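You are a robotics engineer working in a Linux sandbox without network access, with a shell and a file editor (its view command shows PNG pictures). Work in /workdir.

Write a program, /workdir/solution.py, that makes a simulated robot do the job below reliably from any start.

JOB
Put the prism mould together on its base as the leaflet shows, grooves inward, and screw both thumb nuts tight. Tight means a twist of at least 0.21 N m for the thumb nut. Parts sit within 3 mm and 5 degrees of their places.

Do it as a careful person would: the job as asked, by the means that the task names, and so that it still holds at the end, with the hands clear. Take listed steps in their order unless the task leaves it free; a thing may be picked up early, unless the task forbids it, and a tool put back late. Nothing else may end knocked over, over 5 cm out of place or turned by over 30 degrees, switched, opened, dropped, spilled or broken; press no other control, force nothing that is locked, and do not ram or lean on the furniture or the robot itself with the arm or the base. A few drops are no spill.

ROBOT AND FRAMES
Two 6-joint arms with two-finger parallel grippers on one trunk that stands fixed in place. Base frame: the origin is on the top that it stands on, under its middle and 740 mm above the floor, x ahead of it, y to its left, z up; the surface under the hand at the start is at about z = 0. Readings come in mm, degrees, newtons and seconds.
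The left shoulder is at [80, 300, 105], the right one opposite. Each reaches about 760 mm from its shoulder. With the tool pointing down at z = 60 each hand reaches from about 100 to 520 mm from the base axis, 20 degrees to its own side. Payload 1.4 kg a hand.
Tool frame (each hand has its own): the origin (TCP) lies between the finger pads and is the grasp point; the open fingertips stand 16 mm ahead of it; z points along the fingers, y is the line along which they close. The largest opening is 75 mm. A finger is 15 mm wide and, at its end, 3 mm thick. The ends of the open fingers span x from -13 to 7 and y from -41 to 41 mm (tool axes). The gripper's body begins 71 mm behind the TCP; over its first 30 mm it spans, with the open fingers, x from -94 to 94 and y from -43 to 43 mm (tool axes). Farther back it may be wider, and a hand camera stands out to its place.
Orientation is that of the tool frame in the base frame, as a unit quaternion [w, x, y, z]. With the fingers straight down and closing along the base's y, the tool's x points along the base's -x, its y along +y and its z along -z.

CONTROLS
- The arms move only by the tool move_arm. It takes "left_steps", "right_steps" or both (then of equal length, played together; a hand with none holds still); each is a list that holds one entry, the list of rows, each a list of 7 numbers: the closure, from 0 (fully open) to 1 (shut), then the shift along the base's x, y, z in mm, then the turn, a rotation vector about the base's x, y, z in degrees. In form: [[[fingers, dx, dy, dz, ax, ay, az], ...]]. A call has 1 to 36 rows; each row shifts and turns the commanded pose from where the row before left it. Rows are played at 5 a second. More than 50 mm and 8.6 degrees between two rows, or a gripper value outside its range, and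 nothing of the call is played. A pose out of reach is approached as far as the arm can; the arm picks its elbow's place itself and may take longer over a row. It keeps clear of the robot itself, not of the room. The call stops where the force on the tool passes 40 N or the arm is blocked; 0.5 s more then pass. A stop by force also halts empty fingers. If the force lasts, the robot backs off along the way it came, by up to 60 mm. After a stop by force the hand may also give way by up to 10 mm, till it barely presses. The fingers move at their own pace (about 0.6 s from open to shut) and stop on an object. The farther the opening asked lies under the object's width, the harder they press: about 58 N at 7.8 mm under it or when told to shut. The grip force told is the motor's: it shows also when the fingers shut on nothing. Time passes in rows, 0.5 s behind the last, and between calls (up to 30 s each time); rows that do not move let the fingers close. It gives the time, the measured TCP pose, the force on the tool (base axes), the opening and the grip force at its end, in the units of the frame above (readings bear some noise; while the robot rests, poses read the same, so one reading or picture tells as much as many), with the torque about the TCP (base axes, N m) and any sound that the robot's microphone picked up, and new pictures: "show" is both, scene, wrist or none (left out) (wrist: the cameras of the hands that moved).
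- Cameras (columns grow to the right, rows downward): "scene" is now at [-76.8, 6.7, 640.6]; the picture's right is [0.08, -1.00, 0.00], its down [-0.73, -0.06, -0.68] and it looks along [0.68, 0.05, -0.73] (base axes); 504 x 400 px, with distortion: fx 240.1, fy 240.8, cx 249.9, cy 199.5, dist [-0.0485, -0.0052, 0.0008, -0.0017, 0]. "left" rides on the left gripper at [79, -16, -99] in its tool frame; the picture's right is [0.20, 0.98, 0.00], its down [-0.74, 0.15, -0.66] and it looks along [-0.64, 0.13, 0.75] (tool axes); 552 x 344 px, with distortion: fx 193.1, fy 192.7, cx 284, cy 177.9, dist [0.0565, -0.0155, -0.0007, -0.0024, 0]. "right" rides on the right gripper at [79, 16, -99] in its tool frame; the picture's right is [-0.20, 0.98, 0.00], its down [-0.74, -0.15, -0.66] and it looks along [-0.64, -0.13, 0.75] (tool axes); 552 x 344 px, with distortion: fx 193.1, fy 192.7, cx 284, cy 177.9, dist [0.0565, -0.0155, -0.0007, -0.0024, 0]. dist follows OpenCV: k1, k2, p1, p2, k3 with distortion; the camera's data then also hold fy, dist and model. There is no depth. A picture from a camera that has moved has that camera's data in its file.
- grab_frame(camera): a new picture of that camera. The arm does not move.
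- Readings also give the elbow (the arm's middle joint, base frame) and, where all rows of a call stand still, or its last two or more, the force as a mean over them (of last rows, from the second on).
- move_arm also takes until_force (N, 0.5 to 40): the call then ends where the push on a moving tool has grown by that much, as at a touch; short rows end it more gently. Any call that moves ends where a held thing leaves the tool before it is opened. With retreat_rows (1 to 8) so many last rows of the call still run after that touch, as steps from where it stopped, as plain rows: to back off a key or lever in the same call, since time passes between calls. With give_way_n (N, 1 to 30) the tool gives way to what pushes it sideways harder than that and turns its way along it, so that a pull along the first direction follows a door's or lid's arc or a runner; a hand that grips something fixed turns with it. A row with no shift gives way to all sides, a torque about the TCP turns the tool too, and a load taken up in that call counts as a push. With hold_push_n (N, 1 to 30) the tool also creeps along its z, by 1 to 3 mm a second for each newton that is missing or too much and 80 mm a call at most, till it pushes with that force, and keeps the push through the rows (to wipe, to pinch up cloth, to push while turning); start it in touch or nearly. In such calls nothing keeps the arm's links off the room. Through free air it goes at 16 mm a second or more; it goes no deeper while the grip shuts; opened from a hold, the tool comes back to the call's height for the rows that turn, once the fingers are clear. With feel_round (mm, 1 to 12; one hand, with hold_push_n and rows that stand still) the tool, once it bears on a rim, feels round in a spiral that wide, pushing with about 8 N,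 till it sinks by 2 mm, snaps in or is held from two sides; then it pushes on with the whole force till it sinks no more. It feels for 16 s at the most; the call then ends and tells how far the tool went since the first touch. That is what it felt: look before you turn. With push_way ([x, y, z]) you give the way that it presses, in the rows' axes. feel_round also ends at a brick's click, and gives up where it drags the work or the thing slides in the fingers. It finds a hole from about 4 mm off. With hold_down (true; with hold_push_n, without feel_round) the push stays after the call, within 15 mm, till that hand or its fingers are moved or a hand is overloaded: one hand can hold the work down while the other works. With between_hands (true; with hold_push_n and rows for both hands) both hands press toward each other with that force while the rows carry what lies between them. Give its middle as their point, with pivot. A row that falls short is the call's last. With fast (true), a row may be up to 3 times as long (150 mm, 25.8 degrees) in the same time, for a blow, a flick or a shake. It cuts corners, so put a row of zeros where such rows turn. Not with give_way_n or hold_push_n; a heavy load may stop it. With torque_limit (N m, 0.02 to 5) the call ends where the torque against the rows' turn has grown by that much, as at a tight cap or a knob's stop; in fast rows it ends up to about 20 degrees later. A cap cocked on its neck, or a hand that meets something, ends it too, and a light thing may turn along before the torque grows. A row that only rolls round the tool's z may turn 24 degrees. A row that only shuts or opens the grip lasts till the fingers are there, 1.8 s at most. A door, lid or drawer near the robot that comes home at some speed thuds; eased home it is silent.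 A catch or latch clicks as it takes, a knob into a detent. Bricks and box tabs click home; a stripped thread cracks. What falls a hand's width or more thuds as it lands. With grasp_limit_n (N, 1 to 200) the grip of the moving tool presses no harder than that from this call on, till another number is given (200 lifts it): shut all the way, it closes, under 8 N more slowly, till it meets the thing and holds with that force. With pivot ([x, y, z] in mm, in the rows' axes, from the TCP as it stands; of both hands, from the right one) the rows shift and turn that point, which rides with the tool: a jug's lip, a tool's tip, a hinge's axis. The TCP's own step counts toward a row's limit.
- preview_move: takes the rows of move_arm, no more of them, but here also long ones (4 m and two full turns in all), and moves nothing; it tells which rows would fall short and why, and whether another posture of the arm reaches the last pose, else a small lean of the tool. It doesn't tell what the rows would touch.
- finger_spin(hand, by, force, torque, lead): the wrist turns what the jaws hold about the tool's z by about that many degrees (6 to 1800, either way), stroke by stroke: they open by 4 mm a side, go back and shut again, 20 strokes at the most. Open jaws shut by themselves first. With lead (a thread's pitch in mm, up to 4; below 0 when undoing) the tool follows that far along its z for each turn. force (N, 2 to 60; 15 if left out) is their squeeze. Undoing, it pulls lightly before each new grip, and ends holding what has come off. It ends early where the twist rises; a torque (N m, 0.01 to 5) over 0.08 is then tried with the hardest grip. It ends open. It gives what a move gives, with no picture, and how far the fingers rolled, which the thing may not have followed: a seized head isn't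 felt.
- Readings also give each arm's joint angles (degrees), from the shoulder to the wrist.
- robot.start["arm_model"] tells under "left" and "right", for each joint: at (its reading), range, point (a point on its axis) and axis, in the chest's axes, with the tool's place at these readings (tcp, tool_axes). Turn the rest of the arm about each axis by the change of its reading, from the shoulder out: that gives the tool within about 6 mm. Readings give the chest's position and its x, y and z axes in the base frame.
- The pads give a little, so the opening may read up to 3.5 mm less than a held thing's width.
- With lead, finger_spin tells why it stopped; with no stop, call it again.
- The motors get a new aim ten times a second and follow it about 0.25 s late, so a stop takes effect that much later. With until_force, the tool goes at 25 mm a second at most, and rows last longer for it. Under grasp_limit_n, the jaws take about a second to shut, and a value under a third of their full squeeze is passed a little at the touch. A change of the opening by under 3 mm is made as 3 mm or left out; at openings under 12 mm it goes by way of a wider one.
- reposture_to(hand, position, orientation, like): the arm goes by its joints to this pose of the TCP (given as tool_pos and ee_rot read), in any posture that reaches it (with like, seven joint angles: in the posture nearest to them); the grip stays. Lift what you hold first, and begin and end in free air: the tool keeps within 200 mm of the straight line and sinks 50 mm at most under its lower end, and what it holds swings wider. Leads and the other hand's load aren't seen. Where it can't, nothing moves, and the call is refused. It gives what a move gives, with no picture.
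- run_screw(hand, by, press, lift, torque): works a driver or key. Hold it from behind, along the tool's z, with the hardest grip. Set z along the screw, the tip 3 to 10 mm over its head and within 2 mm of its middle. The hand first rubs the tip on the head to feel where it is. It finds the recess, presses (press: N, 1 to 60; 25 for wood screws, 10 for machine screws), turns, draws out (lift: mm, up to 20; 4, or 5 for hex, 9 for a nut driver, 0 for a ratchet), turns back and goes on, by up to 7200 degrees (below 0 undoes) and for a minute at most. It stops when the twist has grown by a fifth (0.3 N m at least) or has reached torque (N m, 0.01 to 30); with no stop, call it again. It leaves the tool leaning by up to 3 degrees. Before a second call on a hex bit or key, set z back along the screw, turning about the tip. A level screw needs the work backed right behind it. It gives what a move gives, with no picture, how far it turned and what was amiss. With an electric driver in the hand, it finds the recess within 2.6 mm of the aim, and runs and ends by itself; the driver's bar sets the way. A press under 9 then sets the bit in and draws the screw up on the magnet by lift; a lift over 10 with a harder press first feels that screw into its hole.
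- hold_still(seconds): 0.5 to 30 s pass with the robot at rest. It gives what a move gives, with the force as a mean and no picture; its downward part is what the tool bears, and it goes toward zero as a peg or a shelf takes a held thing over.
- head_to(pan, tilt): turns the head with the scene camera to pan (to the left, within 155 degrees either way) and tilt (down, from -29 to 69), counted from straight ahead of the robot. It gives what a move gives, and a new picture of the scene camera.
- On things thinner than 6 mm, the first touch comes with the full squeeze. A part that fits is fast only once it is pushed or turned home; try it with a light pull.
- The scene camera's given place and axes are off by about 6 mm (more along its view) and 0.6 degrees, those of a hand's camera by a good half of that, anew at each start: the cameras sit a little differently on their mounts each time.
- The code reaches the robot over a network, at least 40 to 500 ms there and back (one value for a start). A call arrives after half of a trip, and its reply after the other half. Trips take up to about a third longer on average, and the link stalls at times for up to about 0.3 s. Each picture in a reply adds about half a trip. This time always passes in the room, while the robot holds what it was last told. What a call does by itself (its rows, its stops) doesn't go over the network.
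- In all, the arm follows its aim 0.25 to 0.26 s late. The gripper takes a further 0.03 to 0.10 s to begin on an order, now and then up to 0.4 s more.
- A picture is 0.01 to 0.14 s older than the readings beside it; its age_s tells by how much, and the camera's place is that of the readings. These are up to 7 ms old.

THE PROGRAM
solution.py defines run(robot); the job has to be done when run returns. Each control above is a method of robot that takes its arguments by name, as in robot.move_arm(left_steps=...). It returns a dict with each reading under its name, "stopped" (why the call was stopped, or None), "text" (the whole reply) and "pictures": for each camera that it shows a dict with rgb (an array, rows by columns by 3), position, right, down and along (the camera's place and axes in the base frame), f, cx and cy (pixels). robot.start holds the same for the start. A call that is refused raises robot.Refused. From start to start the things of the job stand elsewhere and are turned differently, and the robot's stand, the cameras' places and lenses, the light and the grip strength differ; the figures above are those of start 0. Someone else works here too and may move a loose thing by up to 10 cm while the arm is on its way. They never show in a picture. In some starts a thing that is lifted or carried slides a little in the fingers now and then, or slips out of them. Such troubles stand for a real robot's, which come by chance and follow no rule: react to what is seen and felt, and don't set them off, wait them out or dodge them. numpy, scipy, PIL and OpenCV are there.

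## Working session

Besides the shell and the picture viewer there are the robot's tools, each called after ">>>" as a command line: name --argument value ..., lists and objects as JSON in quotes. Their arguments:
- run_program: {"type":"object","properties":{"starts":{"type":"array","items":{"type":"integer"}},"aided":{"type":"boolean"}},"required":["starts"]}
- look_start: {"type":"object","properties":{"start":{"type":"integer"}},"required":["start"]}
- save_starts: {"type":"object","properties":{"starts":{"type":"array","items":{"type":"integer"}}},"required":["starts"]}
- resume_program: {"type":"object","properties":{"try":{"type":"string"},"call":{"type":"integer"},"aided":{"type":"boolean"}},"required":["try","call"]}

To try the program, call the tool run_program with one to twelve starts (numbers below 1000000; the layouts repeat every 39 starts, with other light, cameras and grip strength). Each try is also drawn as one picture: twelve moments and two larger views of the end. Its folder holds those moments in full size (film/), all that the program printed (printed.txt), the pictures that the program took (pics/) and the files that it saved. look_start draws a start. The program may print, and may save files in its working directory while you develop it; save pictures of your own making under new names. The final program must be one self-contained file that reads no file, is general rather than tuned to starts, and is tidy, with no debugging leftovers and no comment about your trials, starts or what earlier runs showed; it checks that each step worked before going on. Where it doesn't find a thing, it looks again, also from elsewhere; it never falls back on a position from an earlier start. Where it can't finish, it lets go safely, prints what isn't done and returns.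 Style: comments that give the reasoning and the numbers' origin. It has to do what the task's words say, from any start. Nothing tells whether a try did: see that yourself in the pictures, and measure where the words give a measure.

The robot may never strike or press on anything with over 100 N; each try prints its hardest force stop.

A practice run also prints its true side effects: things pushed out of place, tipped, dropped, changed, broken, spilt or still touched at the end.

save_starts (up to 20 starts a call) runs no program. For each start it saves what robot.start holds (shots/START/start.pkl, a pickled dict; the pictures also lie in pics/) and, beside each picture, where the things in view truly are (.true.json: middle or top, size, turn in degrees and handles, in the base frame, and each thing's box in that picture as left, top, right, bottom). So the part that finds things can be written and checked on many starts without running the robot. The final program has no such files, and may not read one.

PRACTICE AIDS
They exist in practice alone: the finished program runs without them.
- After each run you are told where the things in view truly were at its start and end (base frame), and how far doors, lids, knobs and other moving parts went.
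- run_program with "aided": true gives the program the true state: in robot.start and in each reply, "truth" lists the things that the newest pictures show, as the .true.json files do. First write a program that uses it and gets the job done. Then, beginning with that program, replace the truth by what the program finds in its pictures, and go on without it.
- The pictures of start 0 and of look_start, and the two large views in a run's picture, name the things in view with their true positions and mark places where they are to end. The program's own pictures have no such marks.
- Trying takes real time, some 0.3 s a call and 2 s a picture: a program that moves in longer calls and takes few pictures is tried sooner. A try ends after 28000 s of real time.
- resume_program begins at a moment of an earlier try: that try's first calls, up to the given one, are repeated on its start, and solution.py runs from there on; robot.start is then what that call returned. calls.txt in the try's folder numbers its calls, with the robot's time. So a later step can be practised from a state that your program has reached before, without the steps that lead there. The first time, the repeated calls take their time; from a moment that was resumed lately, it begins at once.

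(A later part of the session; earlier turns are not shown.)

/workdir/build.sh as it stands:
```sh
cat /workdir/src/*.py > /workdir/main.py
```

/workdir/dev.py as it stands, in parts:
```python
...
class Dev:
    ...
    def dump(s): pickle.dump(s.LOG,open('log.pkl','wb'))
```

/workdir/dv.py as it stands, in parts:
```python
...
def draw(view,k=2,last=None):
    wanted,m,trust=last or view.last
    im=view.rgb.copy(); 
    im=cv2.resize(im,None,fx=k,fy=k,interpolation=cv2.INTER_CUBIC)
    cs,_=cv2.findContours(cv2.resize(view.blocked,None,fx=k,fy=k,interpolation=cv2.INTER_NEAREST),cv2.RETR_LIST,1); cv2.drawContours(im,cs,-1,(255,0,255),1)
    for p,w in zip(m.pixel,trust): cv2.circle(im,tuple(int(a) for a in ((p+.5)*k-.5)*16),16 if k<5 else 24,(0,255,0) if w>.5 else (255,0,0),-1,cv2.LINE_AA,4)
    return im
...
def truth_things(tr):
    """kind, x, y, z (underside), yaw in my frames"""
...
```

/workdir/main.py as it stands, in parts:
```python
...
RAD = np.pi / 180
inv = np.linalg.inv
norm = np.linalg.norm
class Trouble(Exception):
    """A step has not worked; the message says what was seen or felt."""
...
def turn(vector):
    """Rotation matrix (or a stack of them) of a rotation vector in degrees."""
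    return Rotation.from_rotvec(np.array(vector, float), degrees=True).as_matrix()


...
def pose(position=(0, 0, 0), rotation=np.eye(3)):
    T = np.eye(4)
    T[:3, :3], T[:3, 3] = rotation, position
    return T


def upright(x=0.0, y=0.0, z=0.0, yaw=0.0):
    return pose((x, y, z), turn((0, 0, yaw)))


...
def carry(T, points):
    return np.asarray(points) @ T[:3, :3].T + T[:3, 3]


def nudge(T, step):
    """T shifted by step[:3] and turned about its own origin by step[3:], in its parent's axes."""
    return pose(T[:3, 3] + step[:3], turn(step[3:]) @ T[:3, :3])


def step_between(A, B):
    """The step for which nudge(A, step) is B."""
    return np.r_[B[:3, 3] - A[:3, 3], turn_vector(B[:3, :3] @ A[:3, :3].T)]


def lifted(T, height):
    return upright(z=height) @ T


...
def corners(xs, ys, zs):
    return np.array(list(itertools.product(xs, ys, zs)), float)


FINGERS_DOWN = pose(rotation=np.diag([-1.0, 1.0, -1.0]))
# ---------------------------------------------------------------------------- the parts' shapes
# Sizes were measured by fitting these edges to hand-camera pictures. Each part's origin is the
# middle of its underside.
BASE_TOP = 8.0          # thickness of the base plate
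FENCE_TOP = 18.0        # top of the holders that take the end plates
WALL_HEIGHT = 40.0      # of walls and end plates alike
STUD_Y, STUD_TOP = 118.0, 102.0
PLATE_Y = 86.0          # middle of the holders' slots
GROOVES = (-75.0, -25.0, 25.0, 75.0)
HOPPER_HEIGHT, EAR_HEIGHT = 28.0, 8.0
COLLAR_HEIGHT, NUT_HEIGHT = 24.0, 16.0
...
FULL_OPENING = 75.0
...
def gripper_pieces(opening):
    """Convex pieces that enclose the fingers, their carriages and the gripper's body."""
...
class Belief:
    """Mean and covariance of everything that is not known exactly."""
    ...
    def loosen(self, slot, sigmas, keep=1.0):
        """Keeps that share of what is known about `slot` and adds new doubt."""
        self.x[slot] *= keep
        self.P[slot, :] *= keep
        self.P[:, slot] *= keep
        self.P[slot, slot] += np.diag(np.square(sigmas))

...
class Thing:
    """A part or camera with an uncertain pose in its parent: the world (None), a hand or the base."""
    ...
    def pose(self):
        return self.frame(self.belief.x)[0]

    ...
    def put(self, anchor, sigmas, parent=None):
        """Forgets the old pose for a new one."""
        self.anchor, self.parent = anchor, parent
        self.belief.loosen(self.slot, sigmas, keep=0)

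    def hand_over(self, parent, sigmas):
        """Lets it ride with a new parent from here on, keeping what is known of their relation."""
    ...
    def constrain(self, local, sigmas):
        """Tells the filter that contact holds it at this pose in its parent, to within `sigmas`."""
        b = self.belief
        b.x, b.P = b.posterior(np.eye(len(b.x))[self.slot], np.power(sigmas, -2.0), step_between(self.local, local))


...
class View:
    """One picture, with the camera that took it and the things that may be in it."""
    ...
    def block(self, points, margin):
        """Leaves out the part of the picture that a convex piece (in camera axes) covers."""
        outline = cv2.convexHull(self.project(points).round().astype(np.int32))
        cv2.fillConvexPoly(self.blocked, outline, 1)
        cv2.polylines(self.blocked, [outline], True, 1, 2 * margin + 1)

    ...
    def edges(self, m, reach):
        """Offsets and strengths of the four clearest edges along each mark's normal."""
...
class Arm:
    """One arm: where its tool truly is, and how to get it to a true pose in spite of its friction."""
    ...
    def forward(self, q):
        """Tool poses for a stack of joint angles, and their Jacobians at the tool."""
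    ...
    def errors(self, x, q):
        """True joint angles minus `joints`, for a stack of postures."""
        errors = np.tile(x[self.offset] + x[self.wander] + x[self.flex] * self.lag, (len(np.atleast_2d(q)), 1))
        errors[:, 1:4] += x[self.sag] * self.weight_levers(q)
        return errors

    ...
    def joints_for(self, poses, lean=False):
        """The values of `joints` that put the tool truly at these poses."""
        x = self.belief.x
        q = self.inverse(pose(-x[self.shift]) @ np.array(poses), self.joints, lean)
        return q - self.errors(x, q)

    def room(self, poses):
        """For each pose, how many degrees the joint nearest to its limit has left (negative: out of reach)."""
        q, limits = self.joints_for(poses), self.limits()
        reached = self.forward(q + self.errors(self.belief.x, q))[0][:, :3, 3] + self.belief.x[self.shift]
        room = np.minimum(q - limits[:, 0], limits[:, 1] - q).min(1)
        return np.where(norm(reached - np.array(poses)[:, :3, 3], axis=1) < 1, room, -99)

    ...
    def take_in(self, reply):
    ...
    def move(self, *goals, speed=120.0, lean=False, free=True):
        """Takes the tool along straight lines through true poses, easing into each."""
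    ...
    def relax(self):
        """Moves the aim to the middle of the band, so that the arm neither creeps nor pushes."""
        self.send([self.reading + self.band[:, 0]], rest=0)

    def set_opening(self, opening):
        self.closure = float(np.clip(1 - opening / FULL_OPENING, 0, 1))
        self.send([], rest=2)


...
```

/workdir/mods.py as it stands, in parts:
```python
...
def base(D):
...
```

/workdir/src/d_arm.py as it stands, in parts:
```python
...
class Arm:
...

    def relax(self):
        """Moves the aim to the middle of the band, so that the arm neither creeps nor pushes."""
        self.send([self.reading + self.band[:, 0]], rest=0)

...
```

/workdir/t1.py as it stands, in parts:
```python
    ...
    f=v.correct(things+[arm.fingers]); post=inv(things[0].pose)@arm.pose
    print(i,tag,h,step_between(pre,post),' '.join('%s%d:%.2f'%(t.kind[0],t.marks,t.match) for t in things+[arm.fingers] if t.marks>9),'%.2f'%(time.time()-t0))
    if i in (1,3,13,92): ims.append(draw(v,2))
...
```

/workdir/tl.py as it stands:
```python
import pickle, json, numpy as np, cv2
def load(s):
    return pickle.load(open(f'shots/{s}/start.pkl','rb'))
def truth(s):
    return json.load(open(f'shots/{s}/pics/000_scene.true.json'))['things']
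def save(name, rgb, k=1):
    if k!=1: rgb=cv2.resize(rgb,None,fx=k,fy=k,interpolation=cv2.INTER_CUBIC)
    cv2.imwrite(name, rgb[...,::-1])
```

View /workdir/runs/006_start0/film.png

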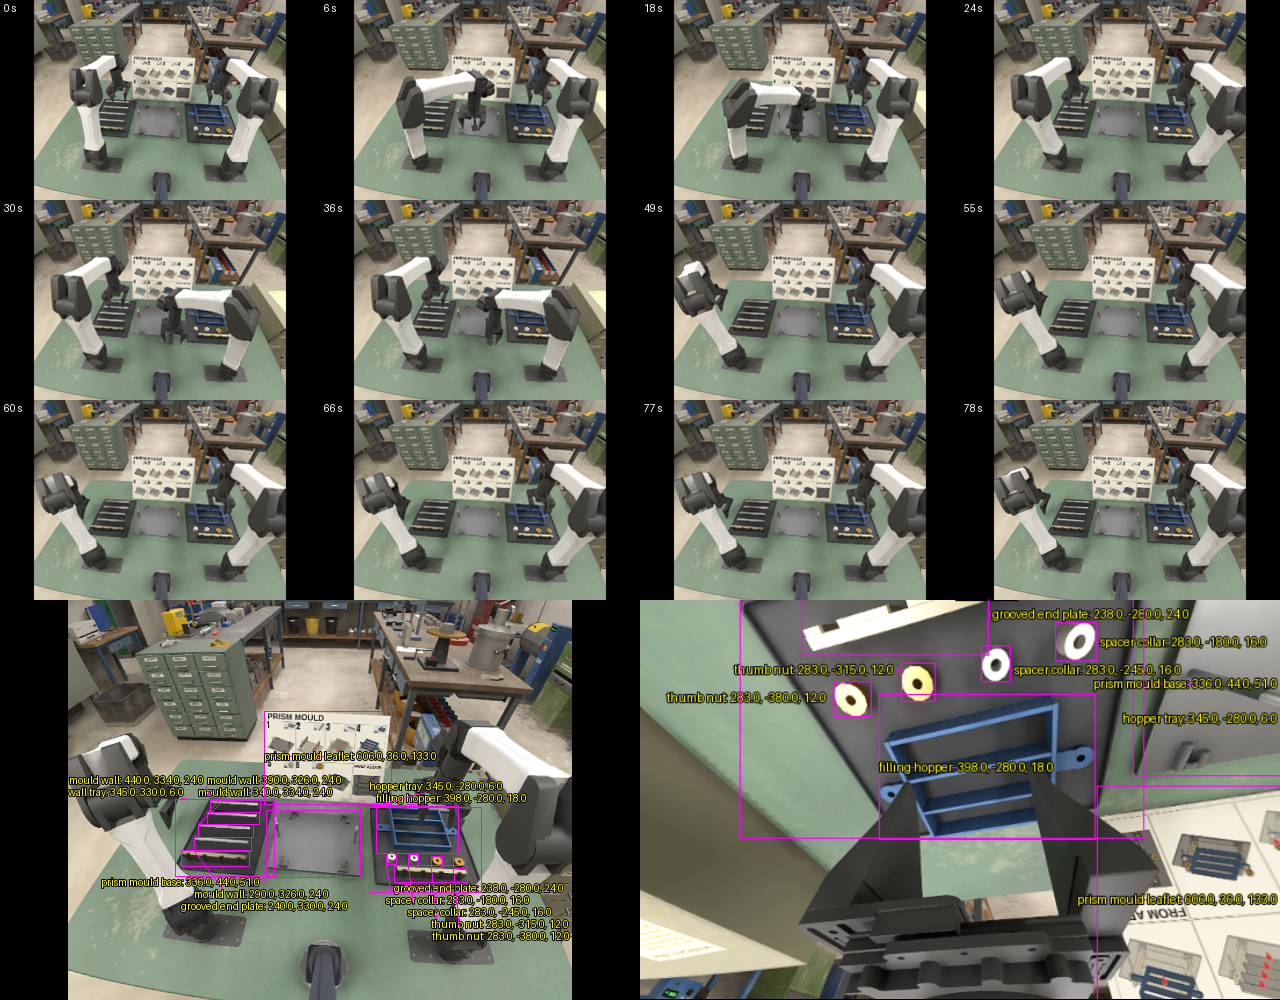

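```bash
cd /workdir && cat > src/f_job.py <<'E'

# ---------------------------------------------------------------------------- ways to hold a part

def grip(x, y, z, yaw, lean):
    """A tool pose in a part's frame; `lean` tilts the hand toward its camera's side."""
    return upright(x, y, z, yaw) @ FINGERS_DOWN @ pose(rotation=turn((0, -lean, 0)))


def bar_grips(shifts, leans, x=0.0, top=WALL_HEIGHT, yaws=(0,)):
    """Grips across a bar, 8 mm under its top and shifted along it toward the camera, with costs."""
    return [(upright(x, yaw=yaw) @ grip(-shift, 0, top - 8, 0, lean), cost + abs(lean - leans[0]) / 10)
            for yaw in yaws for shift, cost in shifts.items() for lean in leans]


class Handling:
    def __init__(self, width, spare, grips, turns, entry):
        self.width = width      # between the pads
        self.spare = spare      # room left on each side while the fingers go down over it
        self.grips = grips      # tool poses in the part's frame, with costs
        self.turns = turns      # turns about its upright axis that leave it the same
        self.entry = entry      # how far above its seat it meets what guides it


ANY_TURN = range(0, 360, 10)
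HANDLING = {
    # The fingers must pass beside the stud, so a plate is held 17 mm past its middle.
    'plate': Handling(12, 9, bar_grips({-17: 0, 45: 4}, (0, -5, 5, 10, 15, 20), yaws=(0, 180)), [0], FENCE_TOP - BASE_TOP),
    # Held toward the camera, a wall shows it the end that goes into the groove.
    'wall': Handling(10, 9, bar_grips({20: 0, 10: 0.5, 30: 0.5, 0: 1.5}, (5, 0, 10, 15, 20, 25, 30)), [0, 180], WALL_HEIGHT),
    'hopper': Handling(5, 9, bar_grips({15: 0, 0: 0.5, 30: 1}, (20, 10, 15, 25, 30, 35, 40), 25, HOPPER_HEIGHT, (90, -90)),
                       [0, 180], STUD_TOP - BASE_TOP - WALL_HEIGHT),
    # The fingertips stand 16 mm ahead of the tool's origin, so they end 3 mm above a ring's underside.
    'collar': Handling(22, 8, [(grip(0, 0, 20, 0, lean), lean / 10) for lean in (0, 10, 20)], ANY_TURN,
                       STUD_TOP - BASE_TOP - WALL_HEIGHT - EAR_HEIGHT),
    'nut': Handling(27.5, 8, [(grip(0, 0, 19, 0, 0), 0)], ANY_TURN,
                    STUD_TOP - BASE_TOP - WALL_HEIGHT - EAR_HEIGHT - COLLAR_HEIGHT),
}
RESTING = (0.1, 0.1, 0.05, 0.02, 0.02, 0.05)


# ---------------------------------------------------------------------------- the job

class Job:
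    def __init__(self, robot):
        self.robot, self.belief, self.things = robot, Belief(), []
        self.left, self.right = self.arms = [Arm(robot, name, self.belief) for name in ('left', 'right')]
        for arm in self.arms:
            View(robot.start['pictures'][arm.name], arm.camera, []).correct([arm.fingers])

    def parts(self, kind):
        return [thing for thing in self.things if thing.kind == kind]

    # ---- seeing

    def view(self, arm):
        reply = self.robot.grab_frame(camera=arm.name)
        arm.take_in(reply)
        view = View(reply['pictures'][arm.name], arm.camera, self.things)
        for piece in gripper_pieces(arm.opening):
            view.block(carry(inv(arm.camera.local), piece), 3)
        return view

    def look(self, arm, wanted=None):
        """Takes a picture with this hand and corrects the belief; gives the things that it showed."""
        for thing in self.things:
            if thing.parent is None:
                self.belief.loosen(thing.slot, (0.05, 0.05, 0, 0, 0, 0.02))
        wanted = list(wanted or self.things)
        if arm.opening > FULL_OPENING - 0.6 and arm.closure == 0:
            wanted.append(arm.fingers)
        return self.view(arm).correct(wanted)

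    def mould(self):
        return [thing for thing in self.things if self.base in (thing, thing.parent)]

    # ---- keeping clear

    def clearance(self, arm, poses, opening, without=None, load=None):
        """Distance, at each tool pose, between the hand (with its load) and the other parts' edges."""
        housing = carry(arm.camera.local, corners((-21, 21), (-21, 21), (-25, 0)))
        pieces = gripper_pieces(opening) + [housing]
        if load:
            pieces += [carry(load.local, corners(*box.T)) for box in load.shape.boxes]
        hulls = [np.unique(ConvexHull(piece).equations.round(3), axis=0) for piece in pieces]
        others = [thing for thing in self.things if thing not in (without, load)]
        points = np.vstack([carry(thing.pose, thing.shape.point[::2]) for thing in others])
        radii = np.concatenate([np.abs(thing.shape.radius[::2]) for thing in others])
        result = []
        for T in poses:
            near = norm(points - T[:3, 3], axis=1) < 190
            local = carry(inv(T), points[near])
            result.append(min(((local @ hull[:, :3].T + hull[:, 3]).max(1) - radii[near]).min(initial=99) for hull in hulls))
        return np.array(result)

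    def travel(self, arm, goal):
        """Goes up, across and down to `goal`, as low as leaves 15 mm of room on the way across."""
        start = arm.pose
        for height in np.arange(max(start[2, 3], goal[2, 3]), 260, 10):
            a, b = lifted(start, height - start[2, 3]), lifted(goal, height - goal[2, 3])
            across = arm.joints_for([nudge(a, step_between(a, b) * u) for u in np.linspace(0, 1, 25)], lean=True)
            if self.clearance(arm, arm.poses_at(across), arm.opening, load=arm.held).min() > 15:
                break
        arm.move(a, b, goal, lean=True)

    def park(self, arm):
        """Swings the hand out to its own side, where it hides nothing and is in no one's way."""
        heading = arm.side * 55
        self.travel(arm, pose(arm.points[0] * (1, 1, 0)) @ upright(yaw=heading) @ upright(260, 0, 130) @ FINGERS_DOWN)

    # ---- choosing a grip

    def strain(self, arm, part, poses, rise, opening):
        """Cost of working at each tool pose: joints near their limits, the hand near other things."""
        poses = np.array(poses)
        room = np.minimum(arm.room(poses), arm.room(lifted(poses, rise)))
        cost = np.maximum(4 - room, 0) + 10 * np.maximum(-room, 0)
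        for i in np.flatnonzero(room > -6):
            gap = self.clearance(arm, [poses[i]], opening, without=part)[0]
            cost[i] += 0.5 * max(6 - gap, 0) + 5 * max(1.5 - gap, 0)
        return cost + np.abs(arm.joints_for(poses)[:, 5]) / 100

    def choose(self, arm, part, goal, rise):
        """The grip, and the turns of the part and of its goal, with which both ends are easiest."""
        how, costs = HANDLING[part.kind], []
        for T, up, spare in ((part.pose, 45, how.spare), (goal, rise, 3)):
            poses = [T @ upright(yaw=yaw) @ hold for hold, _ in how.grips for yaw in how.turns]
            costs.append(self.strain(arm, part, poses, up, how.width + 2 * spare).reshape(len(how.grips), -1))
        total = costs[0].min(1) + costs[1].min(1) + [cost for _, cost in how.grips]
        k = total.argmin()
        print('choose', arm.name, part.kind, k, costs[0][k].min(), costs[1][k].min())
        return how.grips[k][0], how.turns[costs[0][k].argmin()], how.turns[costs[1][k].argmin()]

    # ---- picking up

    def pick(self, arm, part, hold):
        how = HANDLING[part.kind]
        over = part.shape.boxes[:, 1, 2].max() - hold[2, 3] + 16       # puts the fingertips level with its top
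        arm.closure = 0.0
        self.travel(arm, lifted(part.pose @ hold, over + 35))
        if part not in self.look(arm):
            raise Trouble(f'the {part.kind} is not where it was seen')
        arm.closure = 1 - (how.width + 2 * how.spare) / FULL_OPENING
        arm.move(lifted(part.pose @ hold, over + 8), speed=60, lean=True)
        if part not in self.look(arm):
            raise Trouble(f'the {part.kind} is not where it was seen')
        arm.move(part.pose @ hold, speed=50, lean=True)
        for _ in range(3):
            miss = step_between(arm.pose, part.pose @ hold)
            print('  grasp miss', miss)
            if norm(miss[:3]) < 1.0 and norm(miss[3:]) < 1.0:
                break
            arm.move(part.pose @ hold, lean=True)
        arm.relax()
        self.look(arm)
        arm.set_opening(0)
        print('  closed', arm.opening, arm.reply[arm.name + '_grip_force'])
        if not how.width - 4 < arm.opening < how.width + 2:
            raise Trouble(f'the fingers closed to {arm.opening:.0f} mm on the {part.kind}')
        # The pads centre it and square it up; along them it stays as it stood.
        part.hand_over(arm, (0.4, 3, 0.3, 2, 0.3, 2))
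        part.constrain(inv(hold), (99, 0.3, 99, 0.6, 99, 0.4))
        arm.held = part
        arm.band_doubt[:, 0, 0] += 1
        arm.move(lifted(arm.pose, 25), speed=50, lean=True)
        self.look(arm)
        print('  held', step_between(inv(hold), part.local), arm.reply[arm.name + '_force'])

    # ---- putting in

    def misfit(self, part, goal):
        """The largest sideways distance of the part's lower corners from above their places."""
        low, high = part.shape.boxes[:, 0].min(0), part.shape.boxes[:, 1].max(0)
        ends = corners((low[0], high[0]), (low[1], high[1]), [0]) * (part.kind not in ('collar', 'nut'))
        return norm((carry(part.pose, ends) - carry(goal, ends))[:, :2], axis=1).max()

    def bring(self, arm, goal, height, **how):
        """Moves the held part to `height` above its goal."""
        return arm.move(lifted(goal, height) @ inv(arm.held.local), lean=True, **how)

    def insert(self, arm, part, seat):
        """Lowers the held part into its seat, a function that gives its pose on the base."""
        how = HANDLING[part.kind]

        def goal():
            return self.base.pose @ seat()

        def height():
            return part.pose[2, 3] - goal()[2, 3]

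        aside = upright(15, -12 * np.sign(seat()[1, 3])) if part.kind == 'plate' else np.eye(4)
        self.travel(arm, lifted(self.base.pose @ aside @ seat(), how.entry + 28) @ inv(part.local))
        self.belief.loosen(part.slot, (0.5, 0.1, 0.5, 0.2, 0.5, 0.1))
        for attempt in range(4):
            for step, above in enumerate((16, 10, 6, 4, 4, 4, 4, 4, 4)):
                found = self.look(arm, self.mould() + [part])
                print('  align', step, round(height() - how.entry, 1), step_between(goal(), part.pose), round(self.misfit(part, goal()), 2))
                if self.base not in found or part not in found:
                    raise Trouble('lost sight')
                if step >= 3 and self.misfit(part, goal()) < 0.6:
                    break
                self.bring(arm, goal(), how.entry + above, speed=40)
            self.bring(arm, goal(), how.entry - 8, speed=25, free=False)
            print('  entered', height() - how.entry, step_between(goal(), part.pose), arm.reply[arm.name + '_force'])
            if height() < how.entry - 4.5:
                break
            self.bring(arm, goal(), how.entry + 20, speed=40)
            self.belief.loosen(self.base.slot, (1, 1, 0, 0, 0, 0.3))
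            self.belief.loosen(part.slot, (0.5, 0.1, 0.5, 0.2, 0.5, 0.1))
        else:
            raise Trouble(f'the {part.kind} does not go in')
        self.bring(arm, goal(), -5, speed=40, free=False)
        print('  down', step_between(goal(), part.pose), arm.reply[arm.name + '_force'])
        self.belief.loosen(self.base.slot, (0.5, 0.5, 0, 0, 0, 0.2))
        self.belief.loosen(part.slot, (0.5, 0.1, 0.5, 0.2, 0.5, 0.1))
        self.let_go(arm, self.base)
        part.constrain(seat(), (1, 1, 0.5, 0.3, 0.3, 0.5))
        self.look(arm, self.mould())
        print('  placed', step_between(seat(), part.local), part.match)

    def let_go(self, arm, onto):
        part = arm.held
        arm.band[:, 0] = 0
        arm.relax()
        part.hand_over(onto, (0.5, 0.5, 0.5, 0.5, 0.5, 0.3))
        arm.held = None
        arm.set_opening(HANDLING[part.kind].width + 8)
        arm.band_doubt[:, 0, 0] += 0.3
        arm.move(lifted(arm.pose, 35), speed=50, lean=True)

    def fit(self, arm, part, seat):
        hold, yaw, seat_yaw = self.choose(arm, part, self.base.pose @ seat(), HANDLING[part.kind].entry + 12)
        part.anchor = part.anchor @ upright(yaw=yaw)
        self.pick(arm, part, hold)
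        self.insert(arm, part, lambda: seat() @ upright(yaw=seat_yaw))

    def wall_seat(self, x):
        """Between the two plates' grooves, as the plates truly stand in their holders."""
        ends = [carry(plate.local, (x * np.sign(plate.local[1, 3]), -2, 0)) for plate in self.parts('plate')]
        dx, dy, _ = ends[0] - ends[1]
        return upright(*np.mean(ends, 0)[:2], BASE_TOP, np.arctan2(dy, dx) / RAD)

    def assemble(self):
        self.survey()
        self.base = self.parts('base')[0]
        for arm in self.arms:
            plate = max(self.parts('plate'), key=lambda p: arm.side * p.pose[1, 3] - 1000 * bool(p.parent))
            self.travel(arm, lifted(self.base.pose @ upright(-30, 60 * arm.side) @ FINGERS_DOWN, 135))
            self.look(arm)
            self.fit(arm, plate, lambda: upright(0, arm.side * PLATE_Y, BASE_TOP, 90 - 90 * arm.side))
            self.park(arm)
        for x, wall in zip(GROOVES[::-1], sorted(self.parts('wall'), key=lambda w: w.pose[0, 3])):
            self.fit(self.left, wall, lambda: self.wall_seat(x))
        self.park(self.left)
        self.fit(self.right, self.parts('hopper')[0], lambda: upright(z=BASE_TOP + WALL_HEIGHT))
        collar = self.parts('collar')[1]
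        self.fit(self.right, collar, lambda: upright(0, -STUD_Y, BASE_TOP + WALL_HEIGHT + EAR_HEIGHT))
        self.park(self.right)


def run(robot):
    Job(robot).assemble()
E
python - <<'E'
import re
p='/workdir/src/d_arm.py'; s=open(p).read()
s=s.replace('''    def room(self, poses):''','''    def poses_at(self, q):
        return pose(self.belief.x[self.shift]) @ self.forward(q + self.errors(self.belief.x, q))[0]

    def room(self, poses):''')
s=s.replace('''        reached = self.forward(q + self.errors(self.belief.x, q))[0][:, :3, 3] + self.belief.x[self.shift]
''','')
s=s.replace("norm(reached - np.array(poses)[:, :3, 3], axis=1) < 1","norm((self.poses_at(q) - poses)[:, :3, 3], axis=1) < 1")
open(p,'w').write(s)
E
cat > devrun.py <<'E'
"""dev wrapper: logging, truth"""
import main, pickle, time, traceback, re, os, copy, sys
from main import *
from dv import *
class Rec:
    def __init__(s,r): s._r=r; s.start=r.start; s.Refused=r.Refused; s.n=0; s.truth=r.start.get('truth'); s.t=0; s.log=[]
    def __getattr__(s,k):
        f=getattr(s._r,k)
        def g(**kw):
            r=f(**kw); s.n+=1; s.t=r.get('t',s.t)
            if r.get('truth'): s.truth=r['truth']
            s.log.append((k,kw,{a:b for a,b in r.items() if a!='pictures'}))
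            t=[l for l in r['text'].split('\n') if not re.match(r'(t:|left_|right_|chest|head|left joints|right joints|picture|truth)',l)]
            if t and k!='grab_frame': print('   TEXT',s.n,k,str(t)[:400])
            return r
        return g
N=[0]; JOB=[None]
def snapshot(job):
    robot=job.robot; job.robot=None
    for a in job.arms: a.robot=None; rp=getattr(a,'reply',None); a.reply=rp and {k:v for k,v in rp.items() if k!='pictures'}
    try: return pickle.dumps(job)
    finally:
        job.robot=robot
        for a in job.arms: a.robot=robot
_correct=View.correct
def correct(self,wanted,*a,**k):
    job=JOB[0]
    if job is None: return _correct(self,wanted,*a,**k)
    n=N[0]; N[0]+=1; arm=self.camera.parent
    ids=[job.things.index(t) if t in job.things else -1 for t in wanted]
    pickle.dump(dict(job=snapshot(job),arm=arm and arm.name,ids=ids,rgb=cv2.imencode('.png',self.rgb)[1],focal=self.focal,centre=self.centre,dist=self.dist,call=job.robot.n,truth=job.robot.truth),open('looks/%03d.pkl'%n,'wb'))
    pre=self.camera.pose; f=_correct(self,wanted,*a,**k); d=step_between(pre,self.camera.pose)
    cv2.imwrite('looks/%03d.jpg'%n,draw(self,2)[...,::-1],[1,90])
    print('    [%d c%d t%.0f %s] %s | %s'%(n,job.robot.n,job.robot.t,arm.name[0] if arm else 's',d.round(1),' '.join('%s%d:%.2f'%(t.kind[0].upper() if t.parent is arm else t.kind[0],t.marks,t.match) for t in wanted if t.marks>9)))
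    return f
View.correct=correct
def truth_survey(self):
    rng=np.random.default_rng(0); seen=[]
    for arm in self.arms: self.park(arm)
    self.robot.grab_frame(camera='scene')
    for k,x,y,z,a in truth_things(self.robot.truth):
        self.things.append(Thing(self.belief,k,upright(x+rng.normal()*2,y+rng.normal()*2,round(z),a+rng.normal()),(4,4,0.02,.01,.01,1.5 if k not in('nut','collar') else 0)))
def go(robot,body=None,aided=True):
    os.makedirs('looks',exist_ok=True); r=Rec(robot); t0=time.time()
    if aided: Job.survey=truth_survey
    try:
        job=JOB[0]=Job(r); (body or Job.assemble)(job)
    except Exception: traceback.print_exc(file=sys.stdout)
    pickle.dump(r.log,open('log.pkl','wb'))
    print('real s',time.time()-t0,'cpu',time.process_time())
E
python - <<'E'
p='/workdir/src/f_job.py'; s=open(p).read()
s=s.replace("points = np.vstack([carry(thing.pose, thing.shape.point[::2]) for thing in others])","points = np.vstack([np.zeros((0, 3))] + [carry(thing.pose, thing.shape.point[::2]) for thing in others])")
s=s.replace("radii = np.concatenate([np.abs(thing.shape.radius[::2]) for thing in others])","radii = np.concatenate([[]] + [np.abs(thing.shape.radius[::2]) for thing in others])")
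open(p,'w').write(s)
E
sh build.sh; cat > solution.py <<'E'
import sys; sys.path.insert(0,'/workdir')
import devrun
def run(robot): devrun.go(robot)
E
cat > t3.py <<'E'
# planning only, offline, with nominal calibration
from main import *; from dv import *; import tl, time, sys
for s in map(int,sys.argv[1:]):
    class R: start=tl.load(s)
    j=Job(R); j.things=[Thing(j.belief,k,upright(x,y,z,a),np.ones(6)) for k,x,y,z,a in truth_things(tl.truth(s))]; j.base=j.parts('base')[0]
    def plan(arm,part,seat):
        t=time.time(); hold,yaw,sy=j.choose(arm,part,j.base.pose@seat,HANDLING[part.kind].entry+12)
        a=part.pose@upright(yaw=yaw)@hold; b=j.base.pose@seat@upright(yaw=sy)@hold
        print('   ',hold[:3,3],'lean %.0f'%np.degrees(np.arcsin(-hold[2,0])),arm.joints_for([a,b]).round(0).tolist(),j.clearance(arm,[a,b],HANDLING[part.kind].width+6,part),'%.1fs'%(time.time()-t))
        part.put(seat,np.ones(6),j.base)
    for arm,p in zip(j.arms,j.parts('plate')): plan(arm,p,upright(0,arm.side*86,8,90-90*arm.side))
    for x,w in zip(GROOVES[::-1],j.parts('wall')): plan(j.left,w,j.wall_seat(x))
    plan(j.right,j.parts('hopper')[0],upright(z=48)); plan(j.right,j.parts('collar')[1],upright(0,-118,56)); plan(j.right,j.parts('nut')[1],upright(0,-118,80))
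E
python t3.py 15 22 20
```

```text
Traceback (most recent call last):
  File "/workdir/t3.py", line 5, in <module>
    j=Job(R); j.things=[Thing(j.belief,k,upright(x,y,z,a),np.ones(6)) for k,x,y,z,a in truth_things(tl.truth(s))]; j.base=j.parts('base')[0]
                                                                                       ~~~~~~~~~~~~^^^^^^^^^^^^^
  File "/workdir/dv.py", line 18, in truth_things
    n=t['name']; x,y,z=t['centre']; a=t['yaw']; z=t['foot_top_z'][0]
                                      ~^^^^^^^
KeyError: 'yaw'
```

```bash
cd /workdir && sed -i "s/a=t\['yaw'\]; z=/a=t.get('yaw',0); z=/" dv.py && python t3.py 15 22 20
```

```text
Traceback (most recent call last):
  File "/workdir/t3.py", line 5, in <module>
    j=Job(R); j.things=[Thing(j.belief,k,upright(x,y,z,a),np.ones(6)) for k,x,y,z,a in truth_things(tl.truth(s))]; j.base=j.parts('base')[0]
                                                                                       ~~~~~~~~~~~~^^^^^^^^^^^^^
  File "/workdir/dv.py", line 18, in truth_things
    n=t['name']; x,y,z=t['centre']; a=t.get('yaw',0); z=t['foot_top_z'][0]
                                                        ~^^^^^^^^^^^^^^
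KeyError: 'foot_top_z'
```

```bash
cd /workdir && python -c "
import tl
for s in range(39):
  for t in tl.truth(s):
    if 'foot_top_z' not in t: print(s,t)
" | head -20
```

```text
1 {'name': 'platform scale tare button', 'centre': [790.0, -343.0, -5.0], 'handles': [[790.0, -341.0, -5.0]], 'moves': 'slides', 'axis': [0.0, -1.0, 0.0], 'now': -0.0, 'shut_open': [0.0, 2.0]}
2 {'name': 'platform scale tare button', 'centre': [790.0, -343.0, -5.0], 'handles': [[790.0, -341.0, -5.0]], 'moves': 'slides', 'axis': [0.0, -1.0, 0.0], 'now': -0.0, 'shut_open': [0.0, 2.0]}
3 {'name': 'platform scale tare button', 'centre': [790.0, -343.0, -5.0], 'handles': [[790.0, -341.0, -5.0]], 'moves': 'slides', 'axis': [0.0, -1.0, 0.0], 'now': -0.0, 'shut_open': [0.0, 2.0]}
7 {'name': 'platform scale tare button', 'centre': [790.0, -343.0, -5.0], 'handles': [[790.0, -341.0, -5.0]], 'moves': 'slides', 'axis': [0.0, -1.0, 0.0], 'now': -0.0, 'shut_open': [0.0, 2.0]}
9 {'name': 'platform scale tare button', 'centre': [790.0, -343.0, -5.0], 'handles': [[790.0, -341.0, -5.0]], 'moves': 'slides', 'axis': [0.0, -1.0, 0.0], 'now': -0.0, 'shut_open': [0.0, 2.0], 'box': [372, 88, 376, 99]}
10 {'name': 'platform scale tare button', 'centre': [790.0, -343.0, -5.0], 'handles': [[790.0, -341.0, -5.0]], 'moves': 'slides', 'axis': [0.0, -1.0, 0.0], 'now': -0.0, 'shut_open': [0.0, 2.0], 'box': [369, 96, 372, 106]}
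12 {'name': 'platform scale tare button', 'centre': [790.0, -343.0, -5.0], 'handles': [[790.0, -341.0, -5.0]], 'moves': 'slides', 'axis': [0.0, -1.0, 0.0], 'now': -0.0, 'shut_open': [0.0, 2.0], 'box': [371, 82, 375, 92]}
14 {'name': 'delivery note', 'centre': [440.0, -715.0, 122.0], 'corners': [[535.0, -629.0, 122.0], [327.0, -654.0, 122.0], [345.0, -801.0, 122.0], [553.0, -776.0, 122.0]], 'top_z': 123.0, 'own_corners': [[327.0, -654.0, 122.0], [345.0, -801.0, 122.0], [553.0, -776.0, 122.0], [535.0, -629.0, 122.0]], 'lies_open': 1.0}
15 {'name': 'delivery note', 'centre': [440.0, -715.0, 122.0], 'corners': [[535.0, -629.0, 122.0], [327.0, -654.0, 122.0], [345.0, -801.0, 122.0], [553.0, -776.0, 122.0]], 'top_z': 123.0, 'own_corners': [[327.0, -654.0, 122.0], [345.0, -801.0, 122.0], [553.0, -776.0, 122.0], [535.0, -629.0, 122.0]], 'lies_open': 1.0}
17 {'name': 'platform scale tare button', 'centre': [790.0, -343.0, -5.0], 'handles': [[790.0, -341.0, -5.0]], 'moves': 'slides', 'axis': [0.0, -1.0, 0.0], 'now': -0.0, 'shut_open': [0.0, 2.0]}
22 {'name': 'platform scale tare button', 'centre': [790.0, -343.0, -5.0], 'handles': [[790.0, -341.0, -5.0]], 'moves': 'slides', 'axis': [0.0, -1.0, 0.0], 'now': -0.0, 'shut_open': [0.0, 2.0]}
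24 {'name': 'platform scale tare button', 'centre': [790.0, -343.0, -5.0], 'handles': [[790.0, -341.0, -5.0]], 'moves': 'slides', 'axis': [0.0, -1.0, 0.0], 'now': -0.0, 'shut_open': [0.0, 2.0], 'box': [386, 115, 390, 126]}
25 {'name': 'platform scale tare button', 'centre': [790.0, -343.0, -5.0], 'handles': [[790.0, -341.0, -5.0]], 'moves': 'slides', 'axis': [0.0, -1.0, 0.0], 'now': -0.0, 'shut_open': [0.0, 2.0], 'box': [363, 80, 368, 90]}
26 {'name': 'platform scale tare button', 'centre': [790.0, -343.0, -5.0], 'handles': [[790.0, -341.0, -5.0]], 'moves': 'slides', 'axis': [0.0, -1.0, 0.0], 'now': -0.0, 'shut_open': [0.0, 2.0], 'box': [374, 99, 377, 109]}
30 {'name': 'platform scale tare button', 'centre': [790.0, -343.0, -5.0], 'handles': [[790.0, -341.0, -5.0]], 'moves': 'slides', 'axis': [0.0, -1.0, 0.0], 'now': -0.0, 'shut_open': [0.0, 2.0]}
37 {'name': 'platform scale tare button', 'centre': [790.0, -343.0, -5.0], 'handles': [[790.0, -341.0, -5.0]], 'moves': 'slides', 'axis': [0.0, -1.0, 0.0], 'now': -0.0, 'shut_open': [0.0, 2.0], 'box': [371, 92, 374, 103]}
```

```bash
cd /workdir && sed -i "s/z=t\['foot_top_z'\]\[0\]/z=t.get('foot_top_z',[0])[0]/" dv.py && python -c "
import tl,json,glob
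S={}
for s in range(39):
  for f in glob.glob(f'shots/{s}/pics/*.true.json'):
    for t in json.load(open(f))['things']:
      if not any(k in t['name'] for k in ('mould','plate','hopper','collar','nut','tray')): S.setdefault((t['name'],tuple(t['centre']),tuple(t.get('size',())),t.get('yaw')),set()).add(s)
for k,v in S.items(): print(k,sorted(v))
"; python t3.py 15 22 20
```

```text
('platform scale tare button', (790.0, -343.0, -5.0), (), None) [1, 2, 3, 7, 9, 10, 12, 17, 22, 24, 25, 26, 30, 37]
('delivery note', (440.0, -715.0, 122.0), (), None) [14, 15]
choose left plate 0 0.9602168350931912 0.25623753547306727
    [17.  0. 32.] lean -0 [[-6.0, -17.0, 140.0, 58.0, 90.0, -96.0], [21.0, 22.0, 97.0, 60.0, 90.0, 26.0]] [27.98  6.  ] 0.1s
choose right plate 12 0.536191600413112 0.4117316518179435
    [-17.   0.  32.] lean -0 [[36.0, -8.0, 132.0, 55.0, 90.0, -54.0], [40.0, 47.0, 58.0, 75.0, 90.0, 35.0]] [20.55  6.  ] 0.1s
choose left wall 0 0.6954982780335338 0.5342602586616625
    [-20.   0.  32.] lean 5 [[-20.0, -3.0, 127.0, 54.0, 95.0, 70.0], [31.0, 35.0, 77.0, 65.0, 86.0, -53.0]] [27.77 23.22] 0.2s
choose left wall 0 0.7148037885351903 0.4900329000693213
    [-20.   0.  32.] lean 5 [[-18.0, 8.0, 116.0, 54.0, 95.0, 71.0], [36.0, 26.0, 91.0, 59.0, 86.0, -49.0]] [27.77 11.98] 0.2s
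choose left wall 0 0.7543361098896849 0.4362833007743609
    [-20.   0.  32.] lean 5 [[-15.0, 17.0, 104.0, 57.0, 95.0, 75.0], [41.0, 18.0, 102.0, 56.0, 87.0, -44.0]] [27.77 19.  ] 0.2s
choose left wall 0 0.7613636910032113 0.3708801018247773
    [-20.   0.  32.] lean 5 [[-14.0, 28.0, 89.0, 62.0, 95.0, 76.0], [48.0, 12.0, 111.0, 54.0, 87.0, -37.0]] [94.44 23.22] 0.2s
choose right hopper 21 0.8236154650219403 2.0848999994460735
    [25. 15. 20.] lean 20 [[7.0, 13.0, 113.0, 52.0, 70.0, -82.0], [53.0, 34.0, 73.0, 58.0, 77.0, -40.0]] [33.17  2.64] 0.3s
choose right collar 1 0.0442790172807877 1.5468758672665268
    [ 0.  0. 20.] lean 10 [[26.0, -1.0, 128.0, 43.0, 89.0, -4.0], [42.0, 29.0, 79.0, 63.0, 89.0, -3.0]] [25.7   2.97] 0.3s
choose right nut 0 0.019570546635825282 3.5553553631229855
    [ 0.  0. 19.] lean -0 [[-8.0, 4.0, 124.0, 52.0, 90.0, 2.0], [36.0, 24.0, 81.0, 75.0, 90.0, 111.0]] [28.13  5.75] 0.1s
choose left plate 0 0.983561896818768 0.18857393831883484
    [17.  0. 32.] lean -0 [[-8.0, -31.0, 147.0, 64.0, 90.0, -98.0], [26.0, 10.0, 113.0, 57.0, 90.0, 19.0]] [27.98  6.  ] 0.1s
choose right plate 12 0.4428738175210612 0.5641107067922178
    [-17.   0.  32.] lean -0 [[46.0, -17.0, 139.0, 57.0, 90.0, -44.0], [49.0, 28.0, 89.0, 63.0, 90.0, 56.0]] [20.55  6.  ] 0.1s
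choose left wall 0 0.6453507342429738 0.5727226817975327
    [-20.   0.  32.] lean 5 [[-25.0, -14.0, 136.0, 55.0, 95.0, 65.0], [40.0, 21.0, 99.0, 58.0, 86.0, -57.0]] [27.77 23.22] 0.2s
choose left wall 0 0.678271474322996 0.5241242729448183
    [-20.   0.  32.] lean 5 [[-22.0, -2.0, 127.0, 54.0, 95.0, 68.0], [44.0, 12.0, 110.0, 55.0, 86.0, -52.0]] [27.77 10.34] 0.2s
choose left wall 0 0.7298623252198732 0.46184211605767045
    [-20.   0.  32.] lean 5 [[-17.0, 7.0, 117.0, 55.0, 95.0, 73.0], [51.0, 4.0, 119.0, 53.0, 86.0, -46.0]] [27.77 19.88] 0.2s
choose left wall 0 0.7414803836881818 0.38143279970126576
    [-20.   0.  32.] lean 5 [[-16.0, 18.0, 104.0, 57.0, 95.0, 74.0], [59.0, -3.0, 127.0, 53.0, 87.0, -38.0]] [90.11 23.22] 0.2s
choose right hopper 21 0.8092931363252884 1.858293579228766
    [25. 15. 20.] lean 20 [[9.0, 2.0, 125.0, 50.0, 70.0, -81.0], [64.0, 24.0, 88.0, 49.0, 84.0, -18.0]] [37.32  2.64] 0.3s
choose right collar 0 0.010565959546005876 1.652230209178906
    [ 0.  0. 20.] lean -0 [[31.0, -1.0, 129.0, 52.0, 90.0, 1.0], [48.0, 17.0, 96.0, 67.0, 90.0, 65.0]] [24.8  4. ] 0.4s
choose right nut 0 0.0010504623181639592 0.7020179262284718
    [ 0.  0. 19.] lean -0 [[-10.0, -7.0, 135.0, 52.0, 90.0, 0.0], [49.0, 18.0, 89.0, 72.0, 90.0, 56.0]] [28.13  5.75] 0.2s
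choose left plate 0 0.8023467544198603 0.22339772954017684
    [17.  0. 32.] lean -0 [[10.0, -17.0, 139.0, 57.0, 90.0, -80.0], [25.0, 32.0, 83.0, 65.0, 90.0, 22.0]] [27.98  6.  ] 0.1s
choose right plate 12 0.6550827581896033 0.3825783538479003
    [-17.   0.  32.] lean -0 [[24.0, -14.0, 137.0, 56.0, 90.0, -66.0], [35.0, 40.0, 70.0, 70.0, 90.0, 38.0]] [20.55  6.  ] 0.1s
choose left wall 2 0.8486360713264632 0.5857251444929727
    [-20.   0.  32.] lean 10 [[-5.0, -6.0, 130.0, 55.0, 100.0, 85.0], [34.0, 42.0, 65.0, 68.0, 81.0, -59.0]] [26.68 22.83] 0.2s
choose left wall 0 0.8118451170073072 0.5362706966293055
    [-20.   0.  32.] lean 5 [[-9.0, 6.0, 119.0, 55.0, 95.0, 81.0], [39.0, 35.0, 78.0, 64.0, 86.0, -54.0]] [27.77 13.08] 0.2s
choose left wall 0 0.8387975090312358 0.4920033894949436
    [-20.   0.  32.] lean 5 [[-6.0, 16.0, 106.0, 57.0, 95.0, 84.0], [44.0, 26.0, 92.0, 59.0, 86.0, -49.0]] [27.77 21.2 ] 0.2s
choose left wall 0 0.8348177134390957 0.43811191307239883
    [-20.   0.  32.] lean 5 [[-6.0, 26.0, 92.0, 61.0, 95.0, 83.0], [49.0, 18.0, 103.0, 56.0, 87.0, -44.0]] [74.94 23.22] 0.2s
choose right hopper 21 0.92053685628988 2.046763514581401
    [25. 15. 20.] lean 20 [[-2.0, 13.0, 112.0, 55.0, 70.0, -92.0], [49.0, 29.0, 81.0, 54.0, 78.0, -37.0]] [37.79  2.64] 0.3s
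choose right collar 1 0.035853451477768264 1.5162234810622999
    [ 0.  0. 20.] lean 10 [[14.0, -4.0, 132.0, 43.0, 91.0, 4.0], [37.0, 23.0, 87.0, 60.0, 90.0, 0.0]] [32.75  2.97] 0.4s
choose right nut 0 0.0021254347741694185 1.5978631734466542
    [ 0.  0. 19.] lean -0 [[-20.0, 7.0, 121.0, 52.0, 90.0, 0.0], [31.0, 19.0, 88.0, 73.0, 90.0, 104.0]] [25.2   5.75] 0.2s
```

```bash
cd /workdir && sed -i "s/heading = arm.side \* 55/heading = arm.side * 45/; s/upright(260, 0, 130)/upright(215, 0, 135)/" src/f_job.py && sh build.sh
```

```text
(no output)
```

>>> run_program --starts '[0]' --aided true

```text
start 0: the program ran to its end; ended at 16 s after 5 calls; force stops 0; side effects: none; picture: runs/007_start0/film.png
truly, at the start (base frame, mm): prism mould base middle [336.0, 44.0, 51.0], turned -91.0 degrees; mould wall middle [290.0, 326.0, 24.0], turned -90.0 degrees; mould wall middle [340.0, 334.0, 24.0], turned -90.0 degrees; mould wall middle [390.0, 326.0, 24.0], turned -90.0 degrees; mould wall middle [440.0, 334.0, 24.0], turned -90.0 degrees; grooved end plate middle [240.0, 330.0, 24.0], turned 0.0 degrees; grooved end plate middle [238.0, -280.0, 24.0], turned 0.0 degrees; filling hopper middle [398.0, -280.0, 18.0], turned -90.0 degrees; spacer collar middle [283.0, -180.0, 16.0], turned -90.0 degrees; spacer collar middle [283.0, -245.0, 16.0], turned -90.0 degrees; thumb nut middle [283.0, -315.0, 12.0], turned -90.0 degrees; thumb nut middle [283.0, -380.0, 12.0], turned -90.0 degrees; wall tray middle [345.0, 330.0, 6.0], turned -90.0 degrees; hopper tray middle [345.0, -280.0, 6.0], turned -90.0 degrees; prism mould leaflet middle [606.0, 36.0, 133.0], turned -90.0 degrees
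truly, at the end (base frame, mm): prism mould base middle [336.0, 44.0, 51.0], turned -91.0 degrees; mould wall middle [290.0, 326.0, 24.0], turned -90.0 degrees; mould wall middle [340.0, 334.0, 24.0], turned -90.0 degrees; mould wall middle [390.0, 326.0, 24.0], turned -90.0 degrees; mould wall middle [440.0, 334.0, 24.0], turned -90.0 degrees; grooved end plate middle [240.0, 330.0, 24.0], turned 0.0 degrees; grooved end plate middle [238.0, -280.0, 24.0], turned 0.0 degrees; filling hopper middle [398.0, -280.0, 18.0], turned -90.0 degrees; spacer collar middle [283.0, -180.0, 16.0], turned -90.0 degrees; spacer collar middle [283.0, -245.0, 16.0], turned -90.0 degrees; thumb nut middle [283.0, -315.0, 12.0], turned -90.0 degrees; thumb nut middle [283.0, -380.0, 12.0], turned -90.0 degrees; hopper tray middle [345.0, -280.0, 6.0], turned -90.0 degrees; wall tray middle [345.0, 330.0, 6.0], turned -90.0 degrees; prism mould leaflet middle [606.0, 36.0, 133.0], turned -90.0 degrees; chest of test sheets this monday drawer middle [375.0, -766.0, 24.0], slid to 0.0 (shut 0.0, open 260.0)
truly, parts that move: chest of test sheets this monday drawer slides from 0 (shut) to 260 (open) mm: 0 at the start, 0 to 0 on the way, 0 at the end
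Traceback (most recent call last):
  File "/workdir/devrun.py", line 47, in go
    job=JOB[0]=Job(r); (body or Job.assemble)(job)
                       ~~~~~~~~~~~~~~~~~~~~~~^^^^^
  File "/workdir/main.py", line 1008, in assemble
    self.look(arm)
    ~~~~~~~~~^^^^^
  File "/workdir/main.py", line 831, in look
    return self.view(arm).correct(wanted)
           ~~~~~~~~~^^^^^
  File "/workdir/main.py", line 817, in view
    arm.take_in(reply)
    ~~~~~~~~~~~^^^^^^^
  File "/workdir/main.py", line 676, in take_in
    self.reply, self.opening = reply, reply[self.name + '_grip_width']
                                      ~~~~~^^^^^^^^^^^^^^^^^^^^^^^^^^^
KeyError: 'left_grip_width'
real s 12.648975372314453 cpu 0.947421861
```

```bash
cd /workdir && python - <<'E'
p='/workdir/src/f_job.py'; s=open(p).read()
s=s.replace("""        reply = self.robot.grab_frame(camera=arm.name)
        arm.take_in(reply)
        view = View(reply['pictures'][arm.name], arm.camera, self.things)
""","""        view = View(arm.picture(), arm.camera, self.things)
""")
open(p,'w').write(s)
p='/workdir/src/d_arm.py'; s=open(p).read()
s=s.replace("""    def relax(self):""","""    def picture(self):
        \"\"\"A picture from the hand's camera, with readings of the same moment.\"\"\"
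        reply = self.robot.move_arm(show='wrist', **{self.name + '_steps': [[[self.closure, 0, 0, 0, 0, 0, 0]]]})
        self.take_in(reply)
        return reply['pictures'][self.name]

    def relax(self):""")
open(p,'w').write(s)
E
sh build.sh; wc -l src/*
```

```text
   77 src/a_geometry.py
  189 src/b_shapes.py
  279 src/c_vision.py
  221 src/d_arm.py
  259 src/f_job.py
 1025 total
```

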